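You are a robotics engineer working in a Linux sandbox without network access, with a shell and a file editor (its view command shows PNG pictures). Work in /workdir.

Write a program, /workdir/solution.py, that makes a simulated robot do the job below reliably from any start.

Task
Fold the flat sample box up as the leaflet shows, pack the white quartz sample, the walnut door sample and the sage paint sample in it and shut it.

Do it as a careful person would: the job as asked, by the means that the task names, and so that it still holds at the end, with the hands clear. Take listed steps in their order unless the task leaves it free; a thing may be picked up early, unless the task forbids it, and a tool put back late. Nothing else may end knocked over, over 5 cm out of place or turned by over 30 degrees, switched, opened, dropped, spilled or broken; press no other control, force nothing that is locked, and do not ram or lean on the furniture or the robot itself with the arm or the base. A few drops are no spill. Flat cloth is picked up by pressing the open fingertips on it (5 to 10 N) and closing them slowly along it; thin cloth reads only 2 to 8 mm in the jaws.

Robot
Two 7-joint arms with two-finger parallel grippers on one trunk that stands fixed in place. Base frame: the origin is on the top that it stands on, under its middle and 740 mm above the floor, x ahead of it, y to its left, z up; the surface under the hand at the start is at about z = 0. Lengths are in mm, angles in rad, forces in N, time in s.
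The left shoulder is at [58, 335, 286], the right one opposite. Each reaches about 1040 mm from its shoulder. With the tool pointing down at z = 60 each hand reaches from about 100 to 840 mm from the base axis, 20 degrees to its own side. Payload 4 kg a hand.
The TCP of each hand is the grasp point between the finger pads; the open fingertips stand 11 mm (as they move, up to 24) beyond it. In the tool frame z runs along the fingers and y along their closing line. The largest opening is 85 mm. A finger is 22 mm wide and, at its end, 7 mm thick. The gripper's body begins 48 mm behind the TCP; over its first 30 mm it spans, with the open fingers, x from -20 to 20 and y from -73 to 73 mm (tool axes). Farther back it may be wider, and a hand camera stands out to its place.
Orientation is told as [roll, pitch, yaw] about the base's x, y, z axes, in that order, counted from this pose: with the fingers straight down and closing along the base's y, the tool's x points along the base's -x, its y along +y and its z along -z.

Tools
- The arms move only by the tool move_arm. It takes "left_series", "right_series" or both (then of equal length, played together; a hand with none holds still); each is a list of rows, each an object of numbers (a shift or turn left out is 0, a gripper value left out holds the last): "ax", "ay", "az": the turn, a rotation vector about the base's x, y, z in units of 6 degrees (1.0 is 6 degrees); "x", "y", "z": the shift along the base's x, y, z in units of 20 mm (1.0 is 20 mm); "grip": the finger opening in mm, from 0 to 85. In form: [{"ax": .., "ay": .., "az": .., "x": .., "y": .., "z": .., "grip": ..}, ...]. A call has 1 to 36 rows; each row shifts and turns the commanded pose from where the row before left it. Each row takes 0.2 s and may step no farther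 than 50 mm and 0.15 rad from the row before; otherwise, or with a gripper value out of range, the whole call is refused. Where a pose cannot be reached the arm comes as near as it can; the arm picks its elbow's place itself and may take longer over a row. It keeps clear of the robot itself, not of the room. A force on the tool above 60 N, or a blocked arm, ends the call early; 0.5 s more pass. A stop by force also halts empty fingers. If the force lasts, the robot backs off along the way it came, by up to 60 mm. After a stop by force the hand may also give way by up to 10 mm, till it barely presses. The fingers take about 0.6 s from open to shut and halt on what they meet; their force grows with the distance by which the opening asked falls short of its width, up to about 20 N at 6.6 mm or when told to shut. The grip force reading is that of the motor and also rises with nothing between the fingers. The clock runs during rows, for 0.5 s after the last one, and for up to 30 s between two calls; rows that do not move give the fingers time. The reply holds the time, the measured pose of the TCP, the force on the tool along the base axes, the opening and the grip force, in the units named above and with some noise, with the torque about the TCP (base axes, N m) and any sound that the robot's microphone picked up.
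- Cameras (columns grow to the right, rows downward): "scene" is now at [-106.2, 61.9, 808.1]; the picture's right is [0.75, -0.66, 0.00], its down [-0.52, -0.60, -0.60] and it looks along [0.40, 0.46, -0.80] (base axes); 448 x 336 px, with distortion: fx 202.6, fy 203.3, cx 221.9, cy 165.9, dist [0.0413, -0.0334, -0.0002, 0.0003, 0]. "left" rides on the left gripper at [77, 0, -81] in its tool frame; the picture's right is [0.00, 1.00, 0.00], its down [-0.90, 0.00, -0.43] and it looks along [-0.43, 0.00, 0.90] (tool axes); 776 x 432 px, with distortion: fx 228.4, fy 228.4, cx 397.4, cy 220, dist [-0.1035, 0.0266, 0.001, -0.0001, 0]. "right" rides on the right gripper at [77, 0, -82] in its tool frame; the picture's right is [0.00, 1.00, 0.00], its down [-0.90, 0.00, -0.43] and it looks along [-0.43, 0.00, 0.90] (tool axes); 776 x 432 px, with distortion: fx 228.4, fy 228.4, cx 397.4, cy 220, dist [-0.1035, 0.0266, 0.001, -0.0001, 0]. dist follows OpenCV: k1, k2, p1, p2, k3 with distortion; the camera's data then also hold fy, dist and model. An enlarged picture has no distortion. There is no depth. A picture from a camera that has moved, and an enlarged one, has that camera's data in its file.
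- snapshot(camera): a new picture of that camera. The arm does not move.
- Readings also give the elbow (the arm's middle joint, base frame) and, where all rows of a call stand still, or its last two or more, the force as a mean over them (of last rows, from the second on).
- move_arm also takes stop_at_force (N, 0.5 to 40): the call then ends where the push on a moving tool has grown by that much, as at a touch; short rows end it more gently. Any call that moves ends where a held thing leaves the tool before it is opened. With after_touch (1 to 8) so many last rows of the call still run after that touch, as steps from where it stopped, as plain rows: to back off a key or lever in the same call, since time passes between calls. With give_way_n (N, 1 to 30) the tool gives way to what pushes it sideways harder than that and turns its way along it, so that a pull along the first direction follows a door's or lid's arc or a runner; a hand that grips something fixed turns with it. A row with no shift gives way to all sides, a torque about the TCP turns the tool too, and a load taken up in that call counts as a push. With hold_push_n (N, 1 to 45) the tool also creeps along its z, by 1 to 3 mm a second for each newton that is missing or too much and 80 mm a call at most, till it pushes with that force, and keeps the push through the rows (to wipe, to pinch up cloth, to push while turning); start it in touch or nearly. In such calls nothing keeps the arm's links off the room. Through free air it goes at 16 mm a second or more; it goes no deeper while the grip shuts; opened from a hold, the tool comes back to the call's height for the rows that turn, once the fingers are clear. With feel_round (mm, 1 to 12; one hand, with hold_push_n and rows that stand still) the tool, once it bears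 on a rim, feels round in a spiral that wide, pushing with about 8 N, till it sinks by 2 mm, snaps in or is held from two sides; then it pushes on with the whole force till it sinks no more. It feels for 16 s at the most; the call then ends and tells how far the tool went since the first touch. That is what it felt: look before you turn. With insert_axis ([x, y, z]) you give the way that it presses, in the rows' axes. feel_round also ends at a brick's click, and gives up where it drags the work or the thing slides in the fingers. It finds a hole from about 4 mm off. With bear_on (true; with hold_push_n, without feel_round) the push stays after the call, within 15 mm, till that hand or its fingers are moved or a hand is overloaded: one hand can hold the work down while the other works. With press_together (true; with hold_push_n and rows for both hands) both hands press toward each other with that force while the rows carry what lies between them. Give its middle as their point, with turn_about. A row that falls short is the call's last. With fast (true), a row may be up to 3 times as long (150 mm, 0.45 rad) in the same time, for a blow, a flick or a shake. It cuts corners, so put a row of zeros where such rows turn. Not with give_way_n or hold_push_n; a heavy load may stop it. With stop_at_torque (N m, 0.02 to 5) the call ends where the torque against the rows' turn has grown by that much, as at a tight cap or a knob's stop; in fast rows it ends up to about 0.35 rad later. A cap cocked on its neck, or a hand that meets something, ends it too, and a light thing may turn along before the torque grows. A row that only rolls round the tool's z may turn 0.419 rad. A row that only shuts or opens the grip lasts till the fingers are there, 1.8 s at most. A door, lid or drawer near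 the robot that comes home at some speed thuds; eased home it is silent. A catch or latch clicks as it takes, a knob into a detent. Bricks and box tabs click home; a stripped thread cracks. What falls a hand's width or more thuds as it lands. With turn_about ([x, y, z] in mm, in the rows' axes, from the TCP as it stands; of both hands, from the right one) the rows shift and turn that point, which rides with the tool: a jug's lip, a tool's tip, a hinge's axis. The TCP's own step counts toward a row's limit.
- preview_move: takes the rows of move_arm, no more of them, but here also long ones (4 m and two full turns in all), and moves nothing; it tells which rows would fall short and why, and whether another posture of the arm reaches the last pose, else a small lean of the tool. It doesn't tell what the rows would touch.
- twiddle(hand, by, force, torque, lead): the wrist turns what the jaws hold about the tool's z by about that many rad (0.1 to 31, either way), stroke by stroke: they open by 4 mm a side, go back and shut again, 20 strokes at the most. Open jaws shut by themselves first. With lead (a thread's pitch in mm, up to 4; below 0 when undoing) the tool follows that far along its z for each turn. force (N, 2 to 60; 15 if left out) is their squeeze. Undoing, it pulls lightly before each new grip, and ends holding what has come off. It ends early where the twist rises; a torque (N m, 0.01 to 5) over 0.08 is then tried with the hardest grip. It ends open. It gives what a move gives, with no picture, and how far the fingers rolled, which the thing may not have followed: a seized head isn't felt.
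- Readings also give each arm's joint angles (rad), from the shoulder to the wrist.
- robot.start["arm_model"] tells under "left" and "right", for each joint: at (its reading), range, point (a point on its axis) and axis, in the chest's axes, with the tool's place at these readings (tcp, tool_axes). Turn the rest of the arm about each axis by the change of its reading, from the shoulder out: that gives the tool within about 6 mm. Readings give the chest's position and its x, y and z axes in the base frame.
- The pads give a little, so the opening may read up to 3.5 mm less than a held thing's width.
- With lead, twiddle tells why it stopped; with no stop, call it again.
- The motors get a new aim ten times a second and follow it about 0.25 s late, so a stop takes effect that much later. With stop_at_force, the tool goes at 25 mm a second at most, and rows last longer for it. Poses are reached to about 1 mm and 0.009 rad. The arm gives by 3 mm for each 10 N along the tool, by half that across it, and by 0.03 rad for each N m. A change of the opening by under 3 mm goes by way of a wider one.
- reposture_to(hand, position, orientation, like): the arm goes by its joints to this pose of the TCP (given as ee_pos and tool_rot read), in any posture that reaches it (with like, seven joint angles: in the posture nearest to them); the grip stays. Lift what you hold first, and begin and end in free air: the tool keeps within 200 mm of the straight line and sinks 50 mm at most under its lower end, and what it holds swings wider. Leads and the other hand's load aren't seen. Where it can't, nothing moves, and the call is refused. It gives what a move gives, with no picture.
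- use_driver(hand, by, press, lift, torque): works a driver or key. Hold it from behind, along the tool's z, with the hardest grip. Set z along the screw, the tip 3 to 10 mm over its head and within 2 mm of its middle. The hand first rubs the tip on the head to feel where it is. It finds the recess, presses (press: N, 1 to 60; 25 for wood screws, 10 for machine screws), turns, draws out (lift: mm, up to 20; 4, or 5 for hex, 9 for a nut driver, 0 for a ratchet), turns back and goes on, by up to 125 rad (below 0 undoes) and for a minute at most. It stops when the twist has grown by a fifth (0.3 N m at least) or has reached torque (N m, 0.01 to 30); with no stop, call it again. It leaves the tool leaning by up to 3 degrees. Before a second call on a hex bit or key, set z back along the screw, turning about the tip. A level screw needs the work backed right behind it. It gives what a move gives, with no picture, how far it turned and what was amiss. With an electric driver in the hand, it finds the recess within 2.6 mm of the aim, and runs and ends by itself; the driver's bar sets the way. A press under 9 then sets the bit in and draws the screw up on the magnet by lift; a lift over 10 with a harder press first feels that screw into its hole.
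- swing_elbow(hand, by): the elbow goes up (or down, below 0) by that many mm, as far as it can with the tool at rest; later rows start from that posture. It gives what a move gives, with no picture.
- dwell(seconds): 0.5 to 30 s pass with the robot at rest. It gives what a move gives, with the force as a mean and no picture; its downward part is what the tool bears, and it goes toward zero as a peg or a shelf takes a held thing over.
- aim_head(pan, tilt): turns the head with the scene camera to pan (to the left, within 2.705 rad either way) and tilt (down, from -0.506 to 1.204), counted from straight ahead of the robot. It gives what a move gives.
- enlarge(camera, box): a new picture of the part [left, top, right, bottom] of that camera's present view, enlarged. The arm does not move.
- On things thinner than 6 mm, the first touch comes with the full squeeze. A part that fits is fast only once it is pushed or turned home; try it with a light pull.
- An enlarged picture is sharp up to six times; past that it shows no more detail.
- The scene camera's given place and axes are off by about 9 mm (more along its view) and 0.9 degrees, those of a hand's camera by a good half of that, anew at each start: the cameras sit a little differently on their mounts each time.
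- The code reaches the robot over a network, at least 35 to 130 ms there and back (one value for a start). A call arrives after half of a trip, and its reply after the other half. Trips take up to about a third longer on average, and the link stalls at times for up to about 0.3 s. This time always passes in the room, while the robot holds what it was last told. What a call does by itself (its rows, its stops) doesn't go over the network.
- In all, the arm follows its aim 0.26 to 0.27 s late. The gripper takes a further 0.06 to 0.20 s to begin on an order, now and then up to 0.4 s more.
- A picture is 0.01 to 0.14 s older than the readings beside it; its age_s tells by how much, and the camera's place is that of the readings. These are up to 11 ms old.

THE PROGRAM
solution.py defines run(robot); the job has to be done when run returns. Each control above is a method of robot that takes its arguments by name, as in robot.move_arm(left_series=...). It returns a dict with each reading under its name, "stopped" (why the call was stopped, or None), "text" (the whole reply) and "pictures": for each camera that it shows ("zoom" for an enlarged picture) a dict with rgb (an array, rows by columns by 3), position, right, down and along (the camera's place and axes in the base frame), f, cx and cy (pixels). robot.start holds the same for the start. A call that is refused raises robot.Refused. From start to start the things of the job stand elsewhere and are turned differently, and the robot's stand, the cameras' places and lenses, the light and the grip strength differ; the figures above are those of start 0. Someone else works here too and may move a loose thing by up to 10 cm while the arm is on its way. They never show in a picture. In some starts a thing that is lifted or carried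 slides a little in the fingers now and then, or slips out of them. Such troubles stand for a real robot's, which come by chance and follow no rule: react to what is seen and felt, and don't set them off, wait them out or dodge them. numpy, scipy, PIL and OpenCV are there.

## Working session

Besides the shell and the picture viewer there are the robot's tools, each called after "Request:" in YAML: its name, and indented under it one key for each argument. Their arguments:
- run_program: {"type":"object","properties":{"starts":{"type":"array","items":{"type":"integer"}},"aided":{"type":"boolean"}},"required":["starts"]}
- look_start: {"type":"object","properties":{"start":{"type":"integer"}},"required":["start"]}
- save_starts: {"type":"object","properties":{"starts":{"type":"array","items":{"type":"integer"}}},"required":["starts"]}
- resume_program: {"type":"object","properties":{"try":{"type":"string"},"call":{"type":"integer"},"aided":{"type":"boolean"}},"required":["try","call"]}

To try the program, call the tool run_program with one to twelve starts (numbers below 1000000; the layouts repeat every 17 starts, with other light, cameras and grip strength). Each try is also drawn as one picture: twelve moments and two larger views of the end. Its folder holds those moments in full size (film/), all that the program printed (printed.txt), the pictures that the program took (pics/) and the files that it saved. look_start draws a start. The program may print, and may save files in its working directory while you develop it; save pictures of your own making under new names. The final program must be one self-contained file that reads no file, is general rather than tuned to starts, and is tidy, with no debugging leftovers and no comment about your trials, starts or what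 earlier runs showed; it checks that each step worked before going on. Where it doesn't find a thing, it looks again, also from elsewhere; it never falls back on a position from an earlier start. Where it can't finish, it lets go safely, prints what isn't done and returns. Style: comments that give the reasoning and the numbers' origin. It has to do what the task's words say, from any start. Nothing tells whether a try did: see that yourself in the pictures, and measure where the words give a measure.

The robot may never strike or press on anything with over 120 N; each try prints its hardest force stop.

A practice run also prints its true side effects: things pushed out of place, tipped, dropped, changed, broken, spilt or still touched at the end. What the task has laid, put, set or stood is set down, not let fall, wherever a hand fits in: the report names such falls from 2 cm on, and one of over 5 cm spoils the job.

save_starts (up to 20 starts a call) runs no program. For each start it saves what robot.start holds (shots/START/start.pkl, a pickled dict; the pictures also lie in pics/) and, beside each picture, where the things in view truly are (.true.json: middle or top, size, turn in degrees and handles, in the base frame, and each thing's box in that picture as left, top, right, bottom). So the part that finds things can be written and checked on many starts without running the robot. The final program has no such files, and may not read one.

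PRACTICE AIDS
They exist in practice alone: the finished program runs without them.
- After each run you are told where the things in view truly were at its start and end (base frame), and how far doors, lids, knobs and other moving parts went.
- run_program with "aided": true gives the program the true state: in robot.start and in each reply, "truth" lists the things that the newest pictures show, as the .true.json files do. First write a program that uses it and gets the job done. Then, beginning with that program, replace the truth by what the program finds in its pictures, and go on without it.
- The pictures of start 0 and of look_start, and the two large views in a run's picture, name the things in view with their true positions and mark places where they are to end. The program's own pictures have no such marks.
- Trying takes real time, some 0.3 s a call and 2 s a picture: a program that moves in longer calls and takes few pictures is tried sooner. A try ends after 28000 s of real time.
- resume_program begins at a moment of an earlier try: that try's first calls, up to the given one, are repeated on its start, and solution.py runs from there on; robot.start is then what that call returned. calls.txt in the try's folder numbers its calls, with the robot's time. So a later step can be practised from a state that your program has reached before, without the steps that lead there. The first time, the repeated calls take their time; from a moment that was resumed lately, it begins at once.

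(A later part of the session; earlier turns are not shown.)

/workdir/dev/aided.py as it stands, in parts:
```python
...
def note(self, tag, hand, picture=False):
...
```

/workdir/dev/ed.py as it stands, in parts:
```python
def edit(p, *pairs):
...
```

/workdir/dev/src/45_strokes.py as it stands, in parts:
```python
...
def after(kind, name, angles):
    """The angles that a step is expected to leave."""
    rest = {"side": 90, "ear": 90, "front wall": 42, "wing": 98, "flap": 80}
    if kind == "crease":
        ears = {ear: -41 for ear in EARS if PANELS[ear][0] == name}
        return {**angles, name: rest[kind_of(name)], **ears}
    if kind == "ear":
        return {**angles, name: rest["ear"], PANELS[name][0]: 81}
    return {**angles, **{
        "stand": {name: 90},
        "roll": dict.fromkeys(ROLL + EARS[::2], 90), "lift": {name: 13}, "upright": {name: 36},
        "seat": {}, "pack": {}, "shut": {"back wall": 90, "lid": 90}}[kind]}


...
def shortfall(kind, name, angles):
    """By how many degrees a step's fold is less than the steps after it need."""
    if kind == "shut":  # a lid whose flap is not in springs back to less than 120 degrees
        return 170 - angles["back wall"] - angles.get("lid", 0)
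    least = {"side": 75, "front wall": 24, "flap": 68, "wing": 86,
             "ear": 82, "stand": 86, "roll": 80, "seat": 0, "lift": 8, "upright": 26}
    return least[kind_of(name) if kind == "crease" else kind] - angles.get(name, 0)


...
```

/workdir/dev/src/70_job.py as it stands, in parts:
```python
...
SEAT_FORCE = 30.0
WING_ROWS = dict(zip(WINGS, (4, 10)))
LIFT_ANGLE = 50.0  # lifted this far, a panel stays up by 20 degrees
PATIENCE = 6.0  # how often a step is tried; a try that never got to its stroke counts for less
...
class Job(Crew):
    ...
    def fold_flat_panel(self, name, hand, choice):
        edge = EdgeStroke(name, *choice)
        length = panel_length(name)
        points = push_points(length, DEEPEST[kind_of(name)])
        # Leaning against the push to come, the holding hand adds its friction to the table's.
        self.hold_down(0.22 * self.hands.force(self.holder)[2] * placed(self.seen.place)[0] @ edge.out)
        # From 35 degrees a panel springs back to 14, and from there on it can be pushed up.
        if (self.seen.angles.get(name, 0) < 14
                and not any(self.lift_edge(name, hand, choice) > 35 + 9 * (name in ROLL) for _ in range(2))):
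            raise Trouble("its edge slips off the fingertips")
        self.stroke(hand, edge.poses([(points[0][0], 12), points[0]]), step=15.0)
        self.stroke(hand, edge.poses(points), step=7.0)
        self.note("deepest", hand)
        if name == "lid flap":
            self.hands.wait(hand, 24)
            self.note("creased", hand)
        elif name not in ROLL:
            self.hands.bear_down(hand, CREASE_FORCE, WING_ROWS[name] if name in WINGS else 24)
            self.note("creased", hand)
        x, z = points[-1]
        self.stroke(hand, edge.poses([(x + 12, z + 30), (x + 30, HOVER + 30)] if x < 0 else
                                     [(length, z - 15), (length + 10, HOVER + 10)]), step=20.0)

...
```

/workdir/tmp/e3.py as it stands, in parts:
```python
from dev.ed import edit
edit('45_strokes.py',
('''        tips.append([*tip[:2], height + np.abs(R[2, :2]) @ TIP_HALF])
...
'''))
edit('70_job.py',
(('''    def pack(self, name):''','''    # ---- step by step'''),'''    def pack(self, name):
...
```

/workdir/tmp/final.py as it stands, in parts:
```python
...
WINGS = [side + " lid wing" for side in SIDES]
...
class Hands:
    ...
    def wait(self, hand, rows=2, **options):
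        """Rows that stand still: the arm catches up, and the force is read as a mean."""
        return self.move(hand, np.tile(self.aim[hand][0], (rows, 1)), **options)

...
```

```bash
cd /workdir && cat > /tmp/e.py <<'EOF'
from dev.ed import edit
edit('70_job.py',
 ("WING_ROWS = dict(zip(WINGS, (4, 10)))\n",
  "# Rows (of 0.2 s) for which a crease is held at its deepest. The longer, the less it springs back;\n"
  "# a wing folds right over, and after the short hold it leans in by some 3 degrees.\n"
  "CREASE_ROWS, WING_ROWS = 24, 7\n"),
 ("""            self.hands.wait(hand, 24)
            self.note("creased", hand)""", """            self.hands.wait(hand, CREASE_ROWS)
            self.note("creased", hand)"""),
 ("WING_ROWS[name] if name in WINGS else 24)", "WING_ROWS if name in WINGS else CREASE_ROWS)"),
 ("""        self.hands.wait(hand, 24)
        self.note("deepest", hand)""", """        self.hands.wait(hand, CREASE_ROWS)
        self.note("deepest", hand)"""))
edit('45_strokes.py', ('"wing": 98,', '"wing": 93,'), ('"wing": 86,', '"wing": 85,'))
EOF
dev/py /tmp/e.py && grep -n "WING_ROWS\|CREASE_ROWS" dev/src/*.py && cp -r dev/src dev/src_070 && python3 dev/final.py tmp/final.py && wc -l tmp/final.py && sed -n 1,330p tmp/final.py
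```

```text
dev/src/70_job.py:9:CREASE_ROWS, WING_ROWS = 24, 7
dev/src/70_job.py:111:            self.hands.wait(hand, CREASE_ROWS)
dev/src/70_job.py:114:            self.hands.bear_down(hand, CREASE_FORCE, WING_ROWS if name in WINGS else CREASE_ROWS)
dev/src/70_job.py:126:        self.hands.wait(hand, CREASE_ROWS)
unused in lift_lid {'name'}
unused in seat_tabs {'name'}
unused in shut_lid {'name'}
3337 lines
3337 tmp/final.py
"""Folds the flat sample box, packs the three samples in it and shuts it.

The steps are the leaflet's: the sides up, their ears in, the front wall rolled over the ears till
its tabs click, the lid's flap and wings creased and the back wall raised. Then the samples are
laid in, and the lid is shut with its flap and wings inside.

The table, the leaflet, the box and the samples are found by fitting their outlines to pictures.
For each fold one hand holds the box down while the other works; which hand does what, and how, is
chosen with a model of the arms and the room. Where there is no good choice, the box is first slid
to a better place. After each step the cameras measure what has come of it, and a step that has
fallen short or was disturbed is tried again.

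Lengths are in mm and forces in N. Joint angles are in rad, and other angles in degrees. A "place"
is (x, y, turn about the upright) on the table.
"""

import contextlib
import itertools
import re

import cv2
import numpy as np
from scipy import ndimage, optimize, sparse, spatial
from scipy.sparse import csgraph
from scipy.spatial.transform import Rotation

HANDS = ("left", "right")
CAMERAS = ("scene",) + HANDS
OTHER = {"left": "right", "right": "left"}
EX, EY, UP = np.eye(3)
TOOL_DOWN = np.diag([-1.0, 1.0, -1.0])  # the tool's axes where tool_rot reads zero


class Trouble(Exception):
    """A step did not work; the caller may try it again or give up."""


class OutOfReach(Trouble):
    """A step cannot be done with the box where it lies."""


class NoRoute(OutOfReach):
    """An arm cannot get to a posture from where it is."""


class Moved(Trouble):
    """A thing is not where it was when the hand set out for it."""


# --------------------------------------------------------------------------- geometry

def unit(v):
    return v / np.maximum(np.linalg.norm(v, axis=-1, keepdims=True), 1e-9)


def turn(axis, degrees):
    """Rotation matrices about one axis, by one angle or by an array of them."""
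    x, y, z = np.asarray(axis, float) / np.linalg.norm(axis)
    cross = np.array([[0, -z, y], [z, 0, -x], [-y, x, 0]])
    angle = np.radians(np.asarray(degrees, float))[..., None, None]
    return np.eye(3) + np.sin(angle) * cross + (1 - np.cos(angle)) * (cross @ cross)


def rotvec(R):
    return Rotation.from_matrix(R.reshape(-1, 3, 3)).as_rotvec().reshape(R.shape[:-2] + (3,))


def tool_axes(z, y):
    """The tool's rotation with the fingers along z, closing as nearly along y as can be."""
    z = unit(np.asarray(z, float))
    y = unit(y - z * (z @ y))
    return np.column_stack([np.cross(y, z), y, z])


def wrap(degrees, period=360.0):
    return (degrees + period / 2) % period - period / 2


def placed(place):
    """Rotation and shift of a place (x, y, yaw in degrees) on the table."""
    place = np.asarray(place, float)
    return turn(UP, place[..., 2]), place * [1.0, 1.0, 0.0]


def outside(frame, place):
    """A place that is given relative to the place `frame`, in the room."""
    return placed(frame)[0] @ place + frame


def inside(frame, place):
    return placed(frame)[0].T @ (place - frame)


def misplacement(a, b):
    """How far two places are apart, in mm; a degree counts as 2 mm."""
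    return np.hypot(np.linalg.norm((a - b)[:2]), 2 * wrap((a - b)[2]))


class Solids:
    """A set of oriented boxes with rounded edges; a box with two zero sizes is a rod."""

    def __init__(self, items=()):
        self.items = list(items)  # each: middle, axes (columns), half sizes, rounding

    def __add__(self, other):
        return Solids(self.items + other.items)

    def moved(self, R, t):
        return Solids((R @ c + t, R @ A, h, r) for c, A, h, r in self.items)

    def distance(self, points):
        """How far each point is from the nearest solid (zero, less the rounding, inside)."""
        flat = np.ascontiguousarray(points.reshape(-1, 3).T, np.float32)
        best = np.full(flat.shape[1], 1e4, np.float32)
        for c, A, half, rounding in self.items:
            q = np.abs(np.float32(A.T) @ flat - np.float32(A.T @ c)[:, None])
            q = np.maximum(q - np.float32(half)[:, None], 0)
            np.minimum(best, np.sqrt((q * q).sum(0)) - rounding, out=best)
        return best.reshape(points.shape[:-1])


def solid(middle, half, axes=np.eye(3), rounding=0.0):
    return np.asarray(middle, float), axes, np.asarray(half, float), rounding


def gap_between(a, radii_a, b, radii_b):
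    """Smallest gap between sphere sets a (n, s, 3) and b (m, t, 3), as an n by m table."""
    fa, fb = np.float32(a.reshape(-1, 3)), np.float32(np.swapaxes(b, 0, 1))
    own, best = (fa * fa).sum(1), np.full((len(b), len(fa)), 1e4, np.float32)
    for centres, radius in zip(fb, np.float32(radii_b)):
        squared = centres @ (-2 * fa.T) + own + (centres * centres).sum(1)[:, None]
        np.minimum(best, np.sqrt(np.abs(squared)) - radius, out=best)
    return (best.reshape(len(b), len(a), -1) - np.float32(radii_a)).min(2).T


# --------------------------------------------------------------------------- the arms

TIP = 24.0  # the shut fingertips stand this far beyond the TCP
TIP_HALF = np.array([11.0, 7.0])  # half sizes of the shut pair of fingertips, tool x and y

# Spheres round the hand, measured in pictures of it: x, y when shut, y when open, z, radius
# (tool frame). The first FINGER_SPHERES are the fingers' ends, which are meant to touch things.
HAND_SPHERES = np.array(
    [(0, s * shut, s * wide, z, r) for shut, wide, z, r in
     [(1, 47, 14, 10), (2, 50, 0, 12), (14, 52, -20, 16), (30, 58, -40, 19), (43, 57, -59, 20),
      (24, 52, -78, 22)] for s in (-1, 1)]
    + [(0, 0, 0, -66, 24), (0, 0, 0, -110, 40), (0, 0, 0, -150, 44), (84, 0, 0, -97, 24),
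       (54, 0, 0, -100, 22), (-36, 0, 0, -104, 26), (54, 24, 24, -155, 28),
       (54, -24, -24, -155, 28), (0, 0, 0, -200, 42), (0, 0, 0, -255, 44), (0, 0, 0, -309, 52)],
    float)
FINGER_SPHERES = 4
# Spheres along the forearm (wrist to elbow) and the upper arm (elbow to shoulder).
FOREARM = np.array([0.2, 0.4, 0.6, 0.8, 1.0])
UPPER_ARM = np.array([0.17, 0.34, 0.51, 0.68])
HAND_RADII = HAND_SPHERES[:, 4]
LINK_RADII = np.array([44, 44, 46, 50, 62, 54, 52, 52, 54], float)
RADII = np.r_[HAND_RADII, LINK_RADII]

# How far the joints give (mm per N and square mm of lever), measured by pressing on a table, and
# how far the tool does (mm per N). The robot calls an arm blocked once its joints give by 27 mm.
JOINT_GIVE = np.array([1.13] * 4 + [1.43] * 3) * 1e-6
TOOL_GIVE = np.array([0.15, 0.15, 0.3])
MOST_GIVE = 23.0


def tip_reach(opening):
    """How far the fingertips stand beyond the TCP: they swing on links 57.5 mm long."""
    return np.sqrt(57.5 ** 2 - (np.asarray(opening) / 2 - 5.5) ** 2) - 33.2


def hand_spheres(P, R, opening):
    """Middles of the hand's spheres for TCP poses of any batch shape."""
    share = np.broadcast_to(np.asarray(opening, float) / 85.0, P.shape[:-1])[..., None]
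    x, shut, wide, z = HAND_SPHERES[:, :4].T
    shorter = (TIP - tip_reach(85.0 * share)) * (z > -10)
    local = np.stack([x + 0 * share, shut + (wide - shut) * share, z - shorter], -1)
    return P[..., None, :] + local @ np.swapaxes(R, -1, -2)


class Arm:
    """Kinematics of one arm, from the model that the robot reports; all of it takes batches."""

    def __init__(self, start, hand):
        model = start["arm_model"][hand]
        chest = np.array(start["chest position"], float)
        points = np.vstack([model["point"], model["tcp"]]) + chest
        axes, tool = np.array(model["axis"], float), np.array(model["tool_axes"], float).T
        for i in range(6, -1, -1):  # undo the joints: the arm then points straight up
            back = turn(axes[i], -np.degrees(model["at"][i]))
            points[i + 1:] = points[i] + (points[i + 1:] - points[i]) @ back.T
            axes[i + 1:] = axes[i + 1:] @ back.T
            tool = back @ tool
        self.foot, self.offsets, self.tool = points[0], np.diff(points, axis=0), tool
        self.signs = np.sign(axes.sum(1))  # the joints turn about z and y by turns
        self.limits = np.array(model["range"], float)
        self.shoulder = np.array([points[0, 0], points[0, 1], points[1, 2]])
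        self.upper, self.fore, self.hand = np.diff(points[[1, 3, 5, 7], 2])

    def forward(self, q):
        """Points on the joints' axes, these axes, and the TCP's position and rotation."""
        q = np.asarray(q, float) * self.signs
        X, Y, Z = (np.broadcast_to(e, q.shape[:-1] + (3,)) for e in np.eye(3))
        at, points, axes = self.foot + 0 * X, [], []
        for i in range(7):
            c, s = np.cos(q[..., i, None]), np.sin(q[..., i, None])
            points.append(at)
            axes.append((Y if i % 2 else Z) * self.signs[i])
            if i % 2:
                X, Z = c * X - s * Z, s * X + c * Z
            else:
                X, Y = c * X + s * Y, c * Y - s * X
            at = at + X * self.offsets[i, 0] + Y * self.offsets[i, 1] + Z * self.offsets[i, 2]
        return np.stack(points, -2), np.stack(axes, -2), at, np.stack([X, Y, Z], -1) @ self.tool

    def step(self, q, P, R):
        """One least-motion step toward a pose, which is how the robot picks its elbow's place."""
        points, axes, at, rot = self.forward(q)
        J = np.concatenate([np.cross(axes, at[..., None, :] - points) / 1000, axes], -1)
        twist = 0.5 * np.cross(rot, np.broadcast_to(R, rot.shape), axis=-2).sum(-1)
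        error = np.concatenate([(P - at) / 1000, twist], -1)
        gain = np.linalg.solve(np.swapaxes(J, -1, -2) @ J + 2e-5 * np.eye(6), error[..., None])
        return q + np.clip((J @ gain)[..., 0], -0.4, 0.4), np.abs(error).max(-1)

    def follow(self, q, P, R):
        """Joint angles along a finely cut tool path (batch, k, ...), and where it kept to it."""
        path, kept = [], []
        for k in range(P.shape[-2]):
            for _ in range(3):
                q, error = self.step(q, P[..., k, :], R[..., k, :, :])
            path.append(q)
            kept.append(error < 0.004)
        return np.stack(path, -2), np.stack(kept, -1)

    def elbow(self, P, R, swivel):
        """Wrist, elbow, and the room (mm) left to the limits of the elbow and wrist joints."""
        wrist = P - self.hand * R[..., 2]
        span = np.linalg.norm(wrist - self.shoulder, axis=-1, keepdims=True)
        line = (wrist - self.shoulder) / span
        along = np.minimum((self.upper ** 2 - self.fore ** 2 + span ** 2) / (2 * span), self.upper)
        high = unit(UP - line * line[..., 2:])
        aside = np.cos(swivel) * high + np.sin(swivel) * np.cross(line, high)
        elbow = self.shoulder + along * line + np.sqrt(np.maximum(
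            self.upper ** 2 - along ** 2, 0)) * aside
        bend = np.arccos(np.clip((unit(wrist - elbow) * R[..., 2]).sum(-1), -1, 1))
        span = span[..., 0]
        # The folded elbow holds the wrist 243 mm from the shoulder, the straight one 735 mm.
        room = np.minimum(np.minimum(span - 243, 722 - span), (self.limits[5, 1] - bend) * 150)
        return wrist, elbow, room

    def postures(self, P, R, swivel):
        """The two sets of joint angles (wrist flipped or not) for one pose and elbow place."""
        wrist, elbow, _ = self.elbow(P, R, swivel)
        upper, fore = unit(elbow - self.shoulder), unit(wrist - elbow)
        a1, a2 = np.arctan2(upper[1], upper[0]), np.arccos(upper[2])
        if upper[:2] @ (wrist - self.shoulder)[:2] < 0:  # the upper arm leans back
            a1, a2 = a1 + np.pi, -a2
        F = Rotation.from_euler("ZY", [a1, a2]).as_matrix()
        f = F.T @ fore
        a3, a4 = np.arctan2(f[1], f[0]), np.arccos(np.clip(f[2], -1, 1))
        M = (F @ Rotation.from_euler("ZY", [a3, a4]).as_matrix()).T @ R @ self.tool.T
        a5, a6 = np.arctan2(M[1, 2], M[0, 2]), np.arccos(np.clip(M[2, 2], -1, 1))
        a7 = np.arctan2(M[2, 1], -M[2, 0])
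        q = np.array([[a1, a2, a3, a4, a5, a6, a7], [a1, a2, a3, a4, a5 + np.pi, -a6, a7 + np.pi]])
        q = wrap(q * self.signs, 2 * np.pi)
        for _ in range(5):  # takes up the links' small sideways offsets
            q, _ = self.step(q, P, R)
        return q

    def link_spheres(self, wrist, elbow):
        wrist, elbow = wrist[..., None, :], elbow[..., None, :]
        return np.concatenate([wrist + FOREARM[:, None] * (elbow - wrist),
                               elbow + UPPER_ARM[:, None] * (self.shoulder - elbow)], -2)

    def spheres(self, q, opening):
        points, _, P, R = self.forward(q)
        links = self.link_spheres(points[..., 5, :], points[..., 3, :])
        return np.concatenate([hand_spheres(P, R, opening), links], -2)

    def give(self, q):
        """The matrices that turn a force on the TCP into its shift: of the joints, and in all."""
        points, axes, at, rot = self.forward(q)
        J = np.cross(axes, at - points)
        joints = J.T @ (JOINT_GIVE[:, None] * J)
        return joints, joints + rot @ np.diag(TOOL_GIVE) @ rot.T

    def bearable(self, P):
        """Roughly the most that the arm can press down with there: the shoulder and elbow give."""
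        levers = ((P - self.shoulder)[..., :2] ** 2).sum(-1) + 350 ** 2
        return MOST_GIVE / (JOINT_GIVE[0] * levers)

    def joint_room(self, q):
        """Room to the nearest joint limit, as mm at 150 mm from the joint."""
        return 150 * np.minimum(q - self.limits[:, 0], self.limits[:, 1] - q).min(-1)


# --------------------------------------------------------------------------- the box

# The blank, measured in pictures of it. Its frame: origin under the middle of the floor,
# x toward the front wall, z up. The card is 3 mm thick and creases in its middle plane.
CARD = 3.0
FLOOR_X, FLOOR_Y, WALL = 96.5, 91.5, 50.0
TOP_X, INNER_X, INNER_END = 147.7, 154.4, 201.0
LID_X, FLAP_X, FLAP_END = -147.6, -330.8, -373.4
LID_Y, WING_END = 87.7, 129.6
EAR_X, EAR = 93.0, 58.5
SIDES = {"left": -1, "right": 1}


def make_panels():
    """name: parent, a point of the crease, the way from it to the free edge, the outline."""
    def mirrored(half):
        return half + [(x, -y) for x, y in reversed(half)]

    panels = {
        "floor": (None, (0, 0), (1, 0), mirrored([(-FLOOR_X, FLOOR_Y), (FLOOR_X, FLOOR_Y)])),
        "front wall": ("floor", (FLOOR_X, 0), (1, 0),
                       mirrored([(FLOOR_X, FLOOR_Y), (TOP_X, FLOOR_Y)])),
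        "wall top": ("front wall", (TOP_X, 0), (1, 0), mirrored([(TOP_X, 88), (INNER_X, 88)])),
        "inner wall": ("wall top", (INNER_X, 0), (1, 0),
                       mirrored([(INNER_X, 88), (INNER_END, 85.5)])),
        "back wall": ("floor", (-FLOOR_X, 0), (-1, 0),
                      mirrored([(LID_X, FLOOR_Y), (-FLOOR_X, FLOOR_Y)])),
        "lid": ("back wall", (LID_X, 0), (-1, 0), mirrored([(FLAP_X, LID_Y), (LID_X, LID_Y)])),
        "lid flap": ("lid", (FLAP_X, 0), (-1, 0), mirrored([(FLAP_END, 69.5), (FLAP_X, 81.5)])),
    }
    for side, s in SIDES.items():
        hinge, edge = s * FLOOR_Y, s * (FLOOR_Y + WALL)
        panels[side + " side"] = ("floor", (0, hinge), (0, s), [
            (-EAR_X, hinge), (EAR_X, hinge), (EAR_X, edge), (-EAR_X, edge)])
        for end, e in (("front", 1), ("back", -1)):
```

```bash
cd /workdir && python3 dev/final.py && python3 -m py_compile solution.py && grep -n "open(\|pickle\|truth\|note(\|trace(" solution.py; md5sum solution.py; cp solution.py tmp/final_071.py
```

```text
unused in lift_lid {'name'}
unused in seat_tabs {'name'}
unused in shut_lid {'name'}
3337 lines
2314fc23ab9cb289013fb14c69af828a  solution.py
```

Request:
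run_program:
  starts: [204,205,206,207,208,209,210,211,212,213,214,215]

```text
start 204: the program ran to its end; ended at 1091 s after 580 calls; force stops 0; side effects: none; picture: runs/071_start204/film.png
truly, at the start (base frame, mm): flat sample box middle [279.0, 312.0, 2.0], turned 122.0 degrees; white quartz sample middle [404.0, 691.0, 10.0], turned 27.0 degrees; flat sample box inside top [278.0, 311.0, 3.0], turned 122.0 degrees; walnut door sample middle [567.0, 629.0, 10.0], turned -105.0 degrees; sage paint sample middle [572.0, 338.0, 10.0], turned -166.0 degrees; sample box leaflet middle [433.0, 34.0, 133.0], turned -127.0 degrees; flat sample box right front ear middle [321.0, 476.0, 2.0], turned to -0.0 degrees (shut 90.0, open 0.0); flat sample box inner wall middle [431.0, 407.0, 2.0], turned to 0.0 degrees (shut 90.0, open 0.0); flat sample box wall top middle [407.0, 392.0, 2.0], turned to -0.0 degrees (shut 90.0, open 0.0); flat sample box front wall middle [383.0, 377.0, 2.0], turned to -0.0 degrees (shut 90.0, open 0.0); flat sample box left back ear middle [238.0, 148.0, 2.0], turned to 0.0 degrees (shut 90.0, open 0.0); flat sample box left side middle [341.0, 212.0, 2.0], turned to 0.0 degrees (shut 90.0, open 0.0); flat sample box right side middle [217.0, 411.0, 2.0], turned to 0.0 degrees (shut 90.0, open 0.0); flat sample box left front ear middle [445.0, 277.0, 2.0], turned to -0.0 degrees (shut 90.0, open 0.0); flat sample box left lid wing middle [130.0, 93.0, 2.0], turned to 0.0 degrees (shut 90.0, open 0.0); flat sample box back wall middle [175.0, 247.0, 2.0], turned to -0.0 degrees (shut 90.0, open 0.0)
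truly, at the end (base frame, mm): flat sample box lid middle [497.0, 386.0, 53.0], turned to 91.8 degrees (shut 90.0, open 0.0); flat sample box left lid wing middle [528.0, 306.0, 33.0], turned to 92.7 degrees (shut 90.0, open 0.0); flat sample box back wall middle [411.0, 357.0, 27.0], turned to 87.5 degrees (shut 90.0, open 0.0); flat sample box left side middle [533.0, 302.0, 27.0], turned to 89.8 degrees (shut 90.0, open 0.0); flat sample box wall top middle [592.0, 418.0, 52.0], turned to 91.1 degrees (shut 90.0, open 0.0); flat sample box right lid wing middle [473.0, 469.0, 33.0], turned to 92.2 degrees (shut 90.0, open 0.0); flat sample box lid flap middle [585.0, 416.0, 33.0], turned to 87.8 degrees (shut 90.0, open 0.0); flat sample box right side middle [475.0, 475.0, 27.0], turned to 89.8 degrees (shut 90.0, open 0.0); flat sample box inner wall middle [589.0, 417.0, 27.0], turned to 88.1 degrees (shut 90.0, open 0.0); flat sample box front wall middle [596.0, 419.0, 27.0], turned to 89.4 degrees (shut 90.0, open 0.0); sample box leaflet middle [433.0, 34.0, 133.0], turned -127.0 degrees
truly, parts that move: flat sample box right front ear turns from 90 (shut) to 0 (open) degrees: -0 at the start, -76.9 to 157 on the way, 89.6 at the end; flat sample box inner wall turns from 90 (shut) to 0 (open) degrees: 0 at the start, 0 to 110 on the way, 88.1 at the end; flat sample box wall top turns from 90 (shut) to 0 (open) degrees: -0 at the start, -0 to 97.9 on the way, 91.1 at the end; flat sample box front wall turns from 90 (shut) to 0 (open) degrees: -0 at the start, -0 to 90.5 on the way, 89.4 at the end; flat sample box left back ear turns from 90 (shut) to 0 (open) degrees: 0 at the start, -75.2 to 155.9 on the way, 90.2 at the end; flat sample box left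 side turns from 90 (shut) to 0 (open) degrees: 0 at the start, 0 to 160.1 on the way, 89.8 at the end; flat sample box right side turns from 90 (shut) to 0 (open) degrees: 0 at the start, 0 to 160.5 on the way, 89.8 at the end; flat sample box left front ear turns from 90 (shut) to 0 (open) degrees: -0 at the start, -75.2 to 151.7 on the way, 89.6 at the end
crease the right side: the walnut door sample has been moved.
fold in the left back ear: not far enough yet.
The box is folded, packed and shut.

start 205: the program ran to its end; ended at 1534 s after 769 calls; force stops 0; side effects: none; picture: runs/071_start205/film.png
truly, at the start (base frame, mm): flat sample box middle [121.0, -169.0, 2.0], turned 176.0 degrees; white quartz sample middle [94.0, 168.0, 10.0], turned -63.0 degrees; flat sample box inside top [121.0, -170.0, 3.0], turned 176.0 degrees; walnut door sample middle [3.0, 200.0, 10.0], turned 96.0 degrees; sage paint sample middle [273.0, 34.0, 10.0], turned 117.0 degrees; sample box leaflet middle [359.0, -283.0, 133.0], turned -92.0 degrees; flat sample box left side middle [238.0, -177.0, 2.0], turned to 0.0 degrees (shut 90.0, open 0.0); flat sample box left front ear middle [246.0, -54.0, 2.0], turned to -0.0 degrees (shut 90.0, open 0.0); flat sample box left back ear middle [230.0, -298.0, 2.0], turned to 0.0 degrees (shut 90.0, open 0.0); flat sample box front wall middle [130.0, -47.0, 2.0], turned to -0.0 degrees (shut 90.0, open 0.0)
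truly, at the end (base frame, mm): flat sample box inside top [311.0, 303.0, 3.0], turned 156.0 degrees; flat sample box lid middle [309.0, 298.0, 50.0], turned to 93.9 degrees (shut 90.0, open 0.0); flat sample box back wall middle [271.0, 216.0, 27.0], turned to 87.6 degrees (shut 90.0, open 0.0); flat sample box left lid wing middle [388.0, 266.0, 30.0], turned to 92.5 degrees (shut 90.0, open 0.0); flat sample box left side middle [395.0, 267.0, 27.0], turned to 90.0 degrees (shut 90.0, open 0.0); flat sample box right lid wing middle [231.0, 337.0, 30.0], turned to 92.3 degrees (shut 90.0, open 0.0); flat sample box wall top middle [350.0, 390.0, 52.0], turned to 91.7 degrees (shut 90.0, open 0.0); flat sample box right side middle [228.0, 343.0, 27.0], turned to 89.9 degrees (shut 90.0, open 0.0); flat sample box lid flap middle [347.0, 382.0, 26.0], turned to 85.9 degrees (shut 90.0, open 0.0); flat sample box inner wall middle [348.0, 387.0, 27.0], turned to 87.5 degrees (shut 90.0, open 0.0); flat sample box front wall middle [351.0, 393.0, 27.0], turned to 89.4 degrees (shut 90.0, open 0.0)
truly, parts that move: flat sample box left side turns from 90 (shut) to 0 (open) degrees: 0 at the start, 0 to 160.7 on the way, 90 at the end; flat sample box left front ear turns from 90 (shut) to 0 (open) degrees: -0 at the start, -77.4 to 152.6 on the way, 89.6 at the end; flat sample box left back ear turns from 90 (shut) to 0 (open) degrees: 0 at the start, -77.4 to 149.9 on the way, 89.5 at the end; flat sample box front wall turns from 90 (shut) to 0 (open) degrees: -0 at the start, -0 to 90.5 on the way, 89.4 at the end; flat sample box inner wall turns from 90 (shut) to 0 (open) degrees: 0 at the start, 0 to 108.7 on the way, 87.5 at the end; flat sample box wall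 top turns from 90 (shut) to 0 (open) degrees: -0 at the start, -0 to 97.9 on the way, 91.7 at the end; flat sample box back wall turns from 90 (shut) to 0 (open) degrees: -0 at the start, -0.2 to 90.5 on the way, 87.6 at the end; flat sample box right side turns from 90 (shut) to 0 (open) degrees: 0 at the start, 0 to 155.4 on the way, 89.9 at the end
The box is folded, packed and shut.

start 206: the program ran to its end; ended at 1409 s after 743 calls; force stops 0; side effects: none; picture: runs/071_start206/film.png
truly, at the start (base frame, mm): flat sample box middle [281.0, 279.0, 2.0], turned 120.0 degrees; white quartz sample middle [613.0, 469.0, 10.0], turned 138.0 degrees; flat sample box inside top [279.0, 278.0, 3.0], turned 120.0 degrees; walnut door sample middle [467.0, 531.0, 10.0], turned -146.0 degrees; sage paint sample middle [548.0, 257.0, 10.0], turned 127.0 degrees; sample box leaflet middle [348.0, -46.0, 133.0], turned -130.0 degrees; flat sample box left side middle [340.0, 178.0, 2.0], turned to 0.0 degrees (shut 90.0, open 0.0); flat sample box left back ear middle [235.0, 116.0, 2.0], turned to 0.0 degrees (shut 90.0, open 0.0); flat sample box left front ear middle [445.0, 240.0, 2.0], turned to -0.0 degrees (shut 90.0, open 0.0); flat sample box right front ear middle [327.0, 442.0, 2.0], turned to -0.0 degrees (shut 90.0, open 0.0); flat sample box left lid wing middle [126.0, 63.0, 2.0], turned to 0.0 degrees (shut 90.0, open 0.0); flat sample box inner wall middle [435.0, 370.0, 2.0], turned to 0.0 degrees (shut 90.0, open 0.0); flat sample box back wall middle [175.0, 217.0, 2.0], turned to -0.0 degrees (shut 90.0, open 0.0); flat sample box wall top middle [411.0, 355.0, 2.0], turned to -0.0 degrees (shut 90.0, open 0.0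); flat sample box front wall middle [386.0, 341.0, 2.0], turned to -0.0 degrees (shut 90.0, open 0.0); flat sample box lid middle [74.0, 157.0, 2.0], turned to 0.0 degrees (shut 90.0, open 0.0)
truly, at the end (base frame, mm): flat sample box inside top [333.0, 258.0, 3.0], turned -63.0 degrees; flat sample box lid middle [338.0, 261.0, 54.0], turned to 91.6 degrees (shut 90.0, open 0.0); flat sample box right lid wing middle [374.0, 182.0, 34.0], turned to 92.2 degrees (shut 90.0, open 0.0); flat sample box right side middle [373.0, 175.0, 27.0], turned to 89.8 degrees (shut 90.0, open 0.0); flat sample box back wall middle [419.0, 301.0, 27.0], turned to 87.5 degrees (shut 90.0, open 0.0); flat sample box wall top middle [248.0, 216.0, 53.0], turned to 90.8 degrees (shut 90.0, open 0.0); flat sample box lid flap middle [256.0, 219.0, 34.0], turned to 87.9 degrees (shut 90.0, open 0.0); flat sample box left lid wing middle [296.0, 336.0, 34.0], turned to 92.0 degrees (shut 90.0, open 0.0); flat sample box inner wall middle [252.0, 217.0, 27.0], turned to 88.4 degrees (shut 90.0, open 0.0); flat sample box left side middle [291.0, 339.0, 27.0], turned to 89.8 degrees (shut 90.0, open 0.0); flat sample box front wall middle [245.0, 214.0, 27.0], turned to 89.4 degrees (shut 90.0, open 0.0); sample box leaflet middle [348.0, -46.0, 133.0], turned -130.0 degrees
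truly, parts that move: flat sample box left side turns from 90 (shut) to 0 (open) degrees: 0 at the start, 0 to 160.1 on the way, 89.8 at the end; flat sample box left back ear turns from 90 (shut) to 0 (open) degrees: 0 at the start, -75.5 to 152.7 on the way, 89.4 at the end; flat sample box left front ear turns from 90 (shut) to 0 (open) degrees: -0 at the start, -75.5 to 153.1 on the way, 89.6 at the end; flat sample box right front ear turns from 90 (shut) to 0 (open) degrees: -0 at the start, -77.6 to 154.5 on the way, 89.6 at the end; flat sample box left lid wing turns from 90 (shut) to 0 (open) degrees: 0 at the start, 0 to 172 on the way, 92 at the end; flat sample box inner wall turns from 90 (shut) to 0 (open) degrees: 0 at the start, 0 to 109 on the way, 88.4 at the end; flat sample box back wall turns from 90 (shut) to 0 (open) degrees: -0 at the start, -0.4 to 90.5 on the way, 87.5 at the end; flat sample box wall top turns from 90 (shut) to 0 (open) degrees: -0 at the start, -0 to 98.2 on the way, 90.8 at the end
crease the right side: the left hand was stopped: stopped in row 26 (left hand): the held thing left the tool; the commanded pose is now the measured one.
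fold in the left back ear: the right arm finds no route.
pack the white quartz sample: the left hand was stopped: stopped in row 24 (left hand): the held thing left the tool; the commanded pose is now the measured one.
pack the sage paint sample: the left hand was stopped: stopped in row 9 (left hand): the held thing left the tool; the commanded pose is now the measured one.
The box is folded, packed and shut.

start 207: the program ran to its end; ended at 1220 s after 636 calls; force stops 0; side effects: none; picture: runs/071_start207/film.png
truly, at the start (base frame, mm): flat sample box middle [162.0, -113.0, 2.0], turned -174.0 degrees; white quartz sample middle [264.0, 208.0, 10.0], turned -141.0 degrees; flat sample box inside top [162.0, -115.0, 3.0], turned -174.0 degrees; walnut door sample middle [393.0, -60.0, 10.0], turned 54.0 degrees; sage paint sample middle [452.0, 88.0, 10.0], turned -3.0 degrees; sample box leaflet middle [462.0, -364.0, 133.0], turned -105.0 degrees; flat sample box left lid wing middle [294.0, -343.0, 2.0], turned to 0.0 degrees (shut 90.0, open 0.0); flat sample box left back ear middle [291.0, -222.0, 2.0], turned to 0.0 degrees (shut 90.0, open 0.0); flat sample box left front ear middle [266.0, 21.0, 2.0], turned to -0.0 degrees (shut 90.0, open 0.0); flat sample box left side middle [279.0, -101.0, 2.0], turned to 0.0 degrees (shut 90.0, open 0.0); flat sample box lid middle [187.0, -351.0, 2.0], turned to 0.0 degrees (shut 90.0, open 0.0); flat sample box back wall middle [175.0, -234.0, 2.0], turned to -0.0 degrees (shut 90.0, open 0.0); flat sample box lid flap middle [199.0, -463.0, 2.0], turned to 0.0 degrees (shut 90.0, open 0.0); flat sample box inner wall middle [143.0, 66.0, 2.0], turned to 0.0 degrees (shut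 90.0, open 0.0); flat sample box wall top middle [146.0, 37.0, 2.0], turned to -0.0 degrees (shut 90.0, open 0.0)
truly, at the end (base frame, mm): flat sample box inside top [329.0, 29.0, 3.0], turned 150.0 degrees; flat sample box lid middle [326.0, 24.0, 51.0], turned to 93.4 degrees (shut 90.0, open 0.0); flat sample box left side middle [409.0, -16.0, 27.0], turned to 90.1 degrees (shut 90.0, open 0.0); flat sample box back wall middle [281.0, -55.0, 27.0], turned to 87.6 degrees (shut 90.0, open 0.0); flat sample box wall top middle [377.0, 111.0, 52.0], turned to 91.8 degrees (shut 90.0, open 0.0); flat sample box lid flap middle [372.0, 104.0, 28.0], turned to 86.3 degrees (shut 90.0, open 0.0); flat sample box right lid wing middle [253.0, 69.0, 31.0], turned to 92.6 degrees (shut 90.0, open 0.0); flat sample box inner wall middle [375.0, 108.0, 27.0], turned to 87.4 degrees (shut 90.0, open 0.0); flat sample box front wall middle [378.0, 114.0, 27.0], turned to 89.5 degrees (shut 90.0, open 0.0); flat sample box right side middle [251.0, 76.0, 27.0], turned to 90.1 degrees (shut 90.0, open 0.0); sample box leaflet middle [462.0, -364.0, 133.0], turned -105.0 degrees
truly, parts that move: flat sample box left lid wing turns from 90 (shut) to 0 (open) degrees: 0 at the start, 0 to 172 on the way, 91.4 at the end; flat sample box left back ear turns from 90 (shut) to 0 (open) degrees: 0 at the start, -78.1 to 159.6 on the way, 89.6 at the end; flat sample box left front ear turns from 90 (shut) to 0 (open) degrees: -0 at the start, -78.1 to 158.4 on the way, 89.6 at the end; flat sample box left side turns from 90 (shut) to 0 (open) degrees: 0 at the start, 0 to 160.8 on the way, 90.1 at the end; flat sample box lid turns from 90 (shut) to 0 (open) degrees: 0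 at the start, -8.5 to 93.4 on the way, 93.4 at the end; flat sample box back wall turns from 90 (shut) to 0 (open) degrees: -0 at the start, -0.6 to 90.5 on the way, 87.6 at the end; flat sample box lid flap turns from 90 (shut) to 0 (open) degrees: 0 at the start, 0 to 135 on the way, 86.3 at the end; flat sample box inner wall turns from 90 (shut) to 0 (open) degrees: 0 at the start, 0 to 109.3 on the way, 87.4 at the end
The box is folded, packed and shut.

start 208: the program ran to its end; ended at 1190 s after 602 calls; force stops 1, the hardest at 60 N; side effects: none; picture: runs/071_start208/film.png
truly, at the start (base frame, mm): flat sample box middle [317.0, 380.0, 2.0], turned 113.0 degrees; white quartz sample middle [366.0, 665.0, 10.0], turned 52.0 degrees; flat sample box inside top [316.0, 379.0, 3.0], turned 113.0 degrees; walnut door sample middle [523.0, 580.0, 10.0], turned 104.0 degrees; sage paint sample middle [667.0, 422.0, 10.0], turned 148.0 degrees; sample box leaflet middle [493.0, 70.0, 133.0], turned -131.0 degrees; flat sample box right front ear middle [383.0, 536.0, 2.0], turned to -0.0 degrees (shut 90.0, open 0.0); flat sample box inner wall middle [482.0, 451.0, 2.0], turned to 0.0 degrees (shut 90.0, open 0.0); flat sample box wall top middle [456.0, 440.0, 2.0], turned to -0.0 degrees (shut 90.0, open 0.0); flat sample box front wall middle [429.0, 428.0, 2.0], turned to -0.0 degrees (shut 90.0, open 0.0); flat sample box right side middle [271.0, 487.0, 2.0], turned to 0.0 degrees (shut 90.0, open 0.0); flat sample box left back ear middle [252.0, 224.0, 2.0], turned to 0.0 degrees (shut 90.0, open 0.0); flat sample box left front ear middle [476.0, 321.0, 2.0], turned to -0.0 degrees (shut 90.0, open 0.0); flat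 sample box left side middle [364.0, 272.0, 2.0], turned to 0.0 degrees (shut 90.0, open 0.0); flat sample box right back ear middle [159.0, 439.0, 2.0], turned to 0.0 degrees (shut 90.0, open 0.0); flat sample box left lid wing middle [137.0, 185.0, 2.0], turned to 0.0 degrees (shut 90.0, open 0.0)
truly, at the end (base frame, mm): flat sample box middle [270.0, 188.0, 2.0], turned -16.0 degrees; flat sample box inside top [270.0, 190.0, 3.0], turned -16.0 degrees; flat sample box lid middle [272.0, 195.0, 53.0], turned to 91.8 degrees (shut 90.0, open 0.0); flat sample box right lid wing middle [354.0, 168.0, 33.0], turned to 92.5 degrees (shut 90.0, open 0.0); flat sample box back wall middle [296.0, 282.0, 27.0], turned to 87.7 degrees (shut 90.0, open 0.0); flat sample box right side middle [358.0, 163.0, 27.0], turned to 89.9 degrees (shut 90.0, open 0.0); flat sample box wall top middle [244.0, 98.0, 53.0], turned to 90.0 degrees (shut 90.0, open 0.0); flat sample box left lid wing middle [188.0, 215.0, 33.0], turned to 92.6 degrees (shut 90.0, open 0.0); flat sample box lid flap middle [246.0, 106.0, 33.0], turned to 87.8 degrees (shut 90.0, open 0.0); flat sample box left side middle [182.0, 213.0, 27.0], turned to 90.4 degrees (shut 90.0, open 0.0); flat sample box inner wall middle [245.0, 102.0, 27.0], turned to 89.2 degrees (shut 90.0, open 0.0); flat sample box front wall middle [243.0, 95.0, 27.0], turned to 89.4 degrees (shut 90.0, open 0.0); sample box leaflet middle [493.0, 70.0, 133.0], turned -131.0 degrees
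truly, parts that move: flat sample box right front ear turns from 90 (shut) to 0 (open) degrees: -0 at the start, -78.1 to 153.2 on the way, 89.6 at the end; flat sample box inner wall turns from 90 (shut) to 0 (open) degrees: 0 at the start, 0 to 108.9 on the way, 89.2 at the end; flat sample box wall top turns from 90 (shut) to 0 (open) degrees: -0 at the start, -0 to 98.2 on the way, 90 at the end; flat sample box front wall turns from 90 (shut) to 0 (open) degrees: -0 at the start, -0 to 90.5 on the way, 89.4 at the end; flat sample box right side turns from 90 (shut) to 0 (open) degrees: 0 at the start, 0 to 160.8 on the way, 89.9 at the end; flat sample box left back ear turns from 90 (shut) to 0 (open) degrees: 0 at the start, -77.4 to 152.9 on the way, 89.5 at the end; flat sample box left front ear turns from 90 (shut) to 0 (open) degrees: -0 at the start, -77.5 to 152.8 on the way, 89.6 at the end; flat sample box left side turns from 90 (shut) to 0 (open) degrees: 0 at the start, 0 to 160.7 on the way, 90.4 at the end
lift the back wall: the left hand was stopped: stopped in row 1 (right hand): the force on the tool passed its limit at 60 N (the readings are from after the stop); the commanded pose is now the measured one.
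The box is folded, packed and shut.

start 209: the program ran to its end; ended at 1124 s after 600 calls; force stops 0; side effects: none; picture: runs/071_start209/film.png
truly, at the start (base frame, mm): flat sample box middle [331.0, 408.0, 2.0], turned 113.0 degrees; white quartz sample middle [369.0, 646.0, 10.0], turned -139.0 degrees; flat sample box inside top [329.0, 407.0, 3.0], turned 113.0 degrees; walnut door sample middle [577.0, 280.0, 10.0], turned -64.0 degrees; sage paint sample middle [720.0, 407.0, 10.0], turned -128.0 degrees; sample box leaflet middle [399.0, 44.0, 133.0], turned -131.0 degrees; flat sample box right front ear middle [398.0, 563.0, 2.0], turned to -0.0 degrees (shut 90.0, open 0.0); flat sample box wall top middle [470.0, 467.0, 2.0], turned to -0.0 degrees (shut 90.0, open 0.0); flat sample box front wall middle [443.0, 456.0, 2.0], turned to -0.0 degrees (shut 90.0, open 0.0); flat sample box inner wall middle [496.0, 478.0, 2.0], turned to 0.0 degrees (shut 90.0, open 0.0); flat sample box right side middle [285.0, 515.0, 2.0], turned to 0.0 degrees (shut 90.0, open 0.0); flat sample box left back ear middle [265.0, 252.0, 2.0], turned to 0.0 degrees (shut 90.0, open 0.0); flat sample box left side middle [377.0, 300.0, 2.0], turned to 0.0 degrees (shut 90.0, open 0.0); flat sample box left front ear middle [490.0, 348.0, 2.0], turned to -0.0 degrees (shut 90.0, open 0.0); flat sample box right back ear middle [173.0, 467.0, 2.0], turned to 0.0 degrees (shut 90.0, open 0.0); flat sample box left lid wing middle [150.0, 214.0, 2.0], turned to 0.0 degrees (shut 90.0, open 0.0)
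truly, at the end (base frame, mm): flat sample box inside top [534.0, 441.0, 3.0], turned 118.0 degrees; flat sample box lid middle [529.0, 438.0, 54.0], turned to 91.8 degrees (shut 90.0, open 0.0); flat sample box left lid wing middle [573.0, 364.0, 34.0], turned to 93.2 degrees (shut 90.0, open 0.0); flat sample box left side middle [578.0, 360.0, 27.0], turned to 90.0 degrees (shut 90.0, open 0.0); flat sample box back wall middle [449.0, 396.0, 27.0], turned to 87.5 degrees (shut 90.0, open 0.0); flat sample box wall top middle [619.0, 485.0, 52.0], turned to 91.7 degrees (shut 90.0, open 0.0); flat sample box lid flap middle [611.0, 481.0, 34.0], turned to 87.7 degrees (shut 90.0, open 0.0); flat sample box right lid wing middle [493.0, 516.0, 34.0], turned to 92.4 degrees (shut 90.0, open 0.0); flat sample box inner wall middle [615.0, 483.0, 27.0], turned to 87.5 degrees (shut 90.0, open 0.0); flat sample box front wall middle [622.0, 486.0, 27.0], turned to 89.5 degrees (shut 90.0, open 0.0); flat sample box right side middle [493.0, 523.0, 27.0], turned to 90.3 degrees (shut 90.0, open 0.0); sample box leaflet middle [399.0, 44.0, 133.0], turned -131.0 degrees
truly, parts that move: flat sample box right front ear turns from 90 (shut) to 0 (open) degrees: -0 at the start, -76.8 to 161.1 on the way, 89.6 at the end; flat sample box wall top turns from 90 (shut) to 0 (open) degrees: -0 at the start, -0 to 98 on the way, 91.7 at the end; flat sample box front wall turns from 90 (shut) to 0 (open) degrees: -0 at the start, -0 to 90.5 on the way, 89.5 at the end; flat sample box inner wall turns from 90 (shut) to 0 (open) degrees: 0 at the start, 0 to 110 on the way, 87.5 at the end; flat sample box right side turns from 90 (shut) to 0 (open) degrees: 0 at the start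, 0 to 160.5 on the way, 90.3 at the end; flat sample box left back ear turns from 90 (shut) to 0 (open) degrees: 0 at the start, -73 to 150.7 on the way, 89.5 at the end; flat sample box left side turns from 90 (shut) to 0 (open) degrees: 0 at the start, 0 to 160.2 on the way, 90 at the end; flat sample box left front ear turns from 90 (shut) to 0 (open) degrees: -0 at the start, -75.8 to 150.9 on the way, 89.6 at the end
crease the right lid wing: its edge slips off the fingertips.
shut the lid: the arms cannot get at it.
The box is folded, packed and shut.

start 210: the program ran to its end; ended at 1218 s after 627 calls; force stops 0; side effects: none; picture: runs/071_start210/film.png
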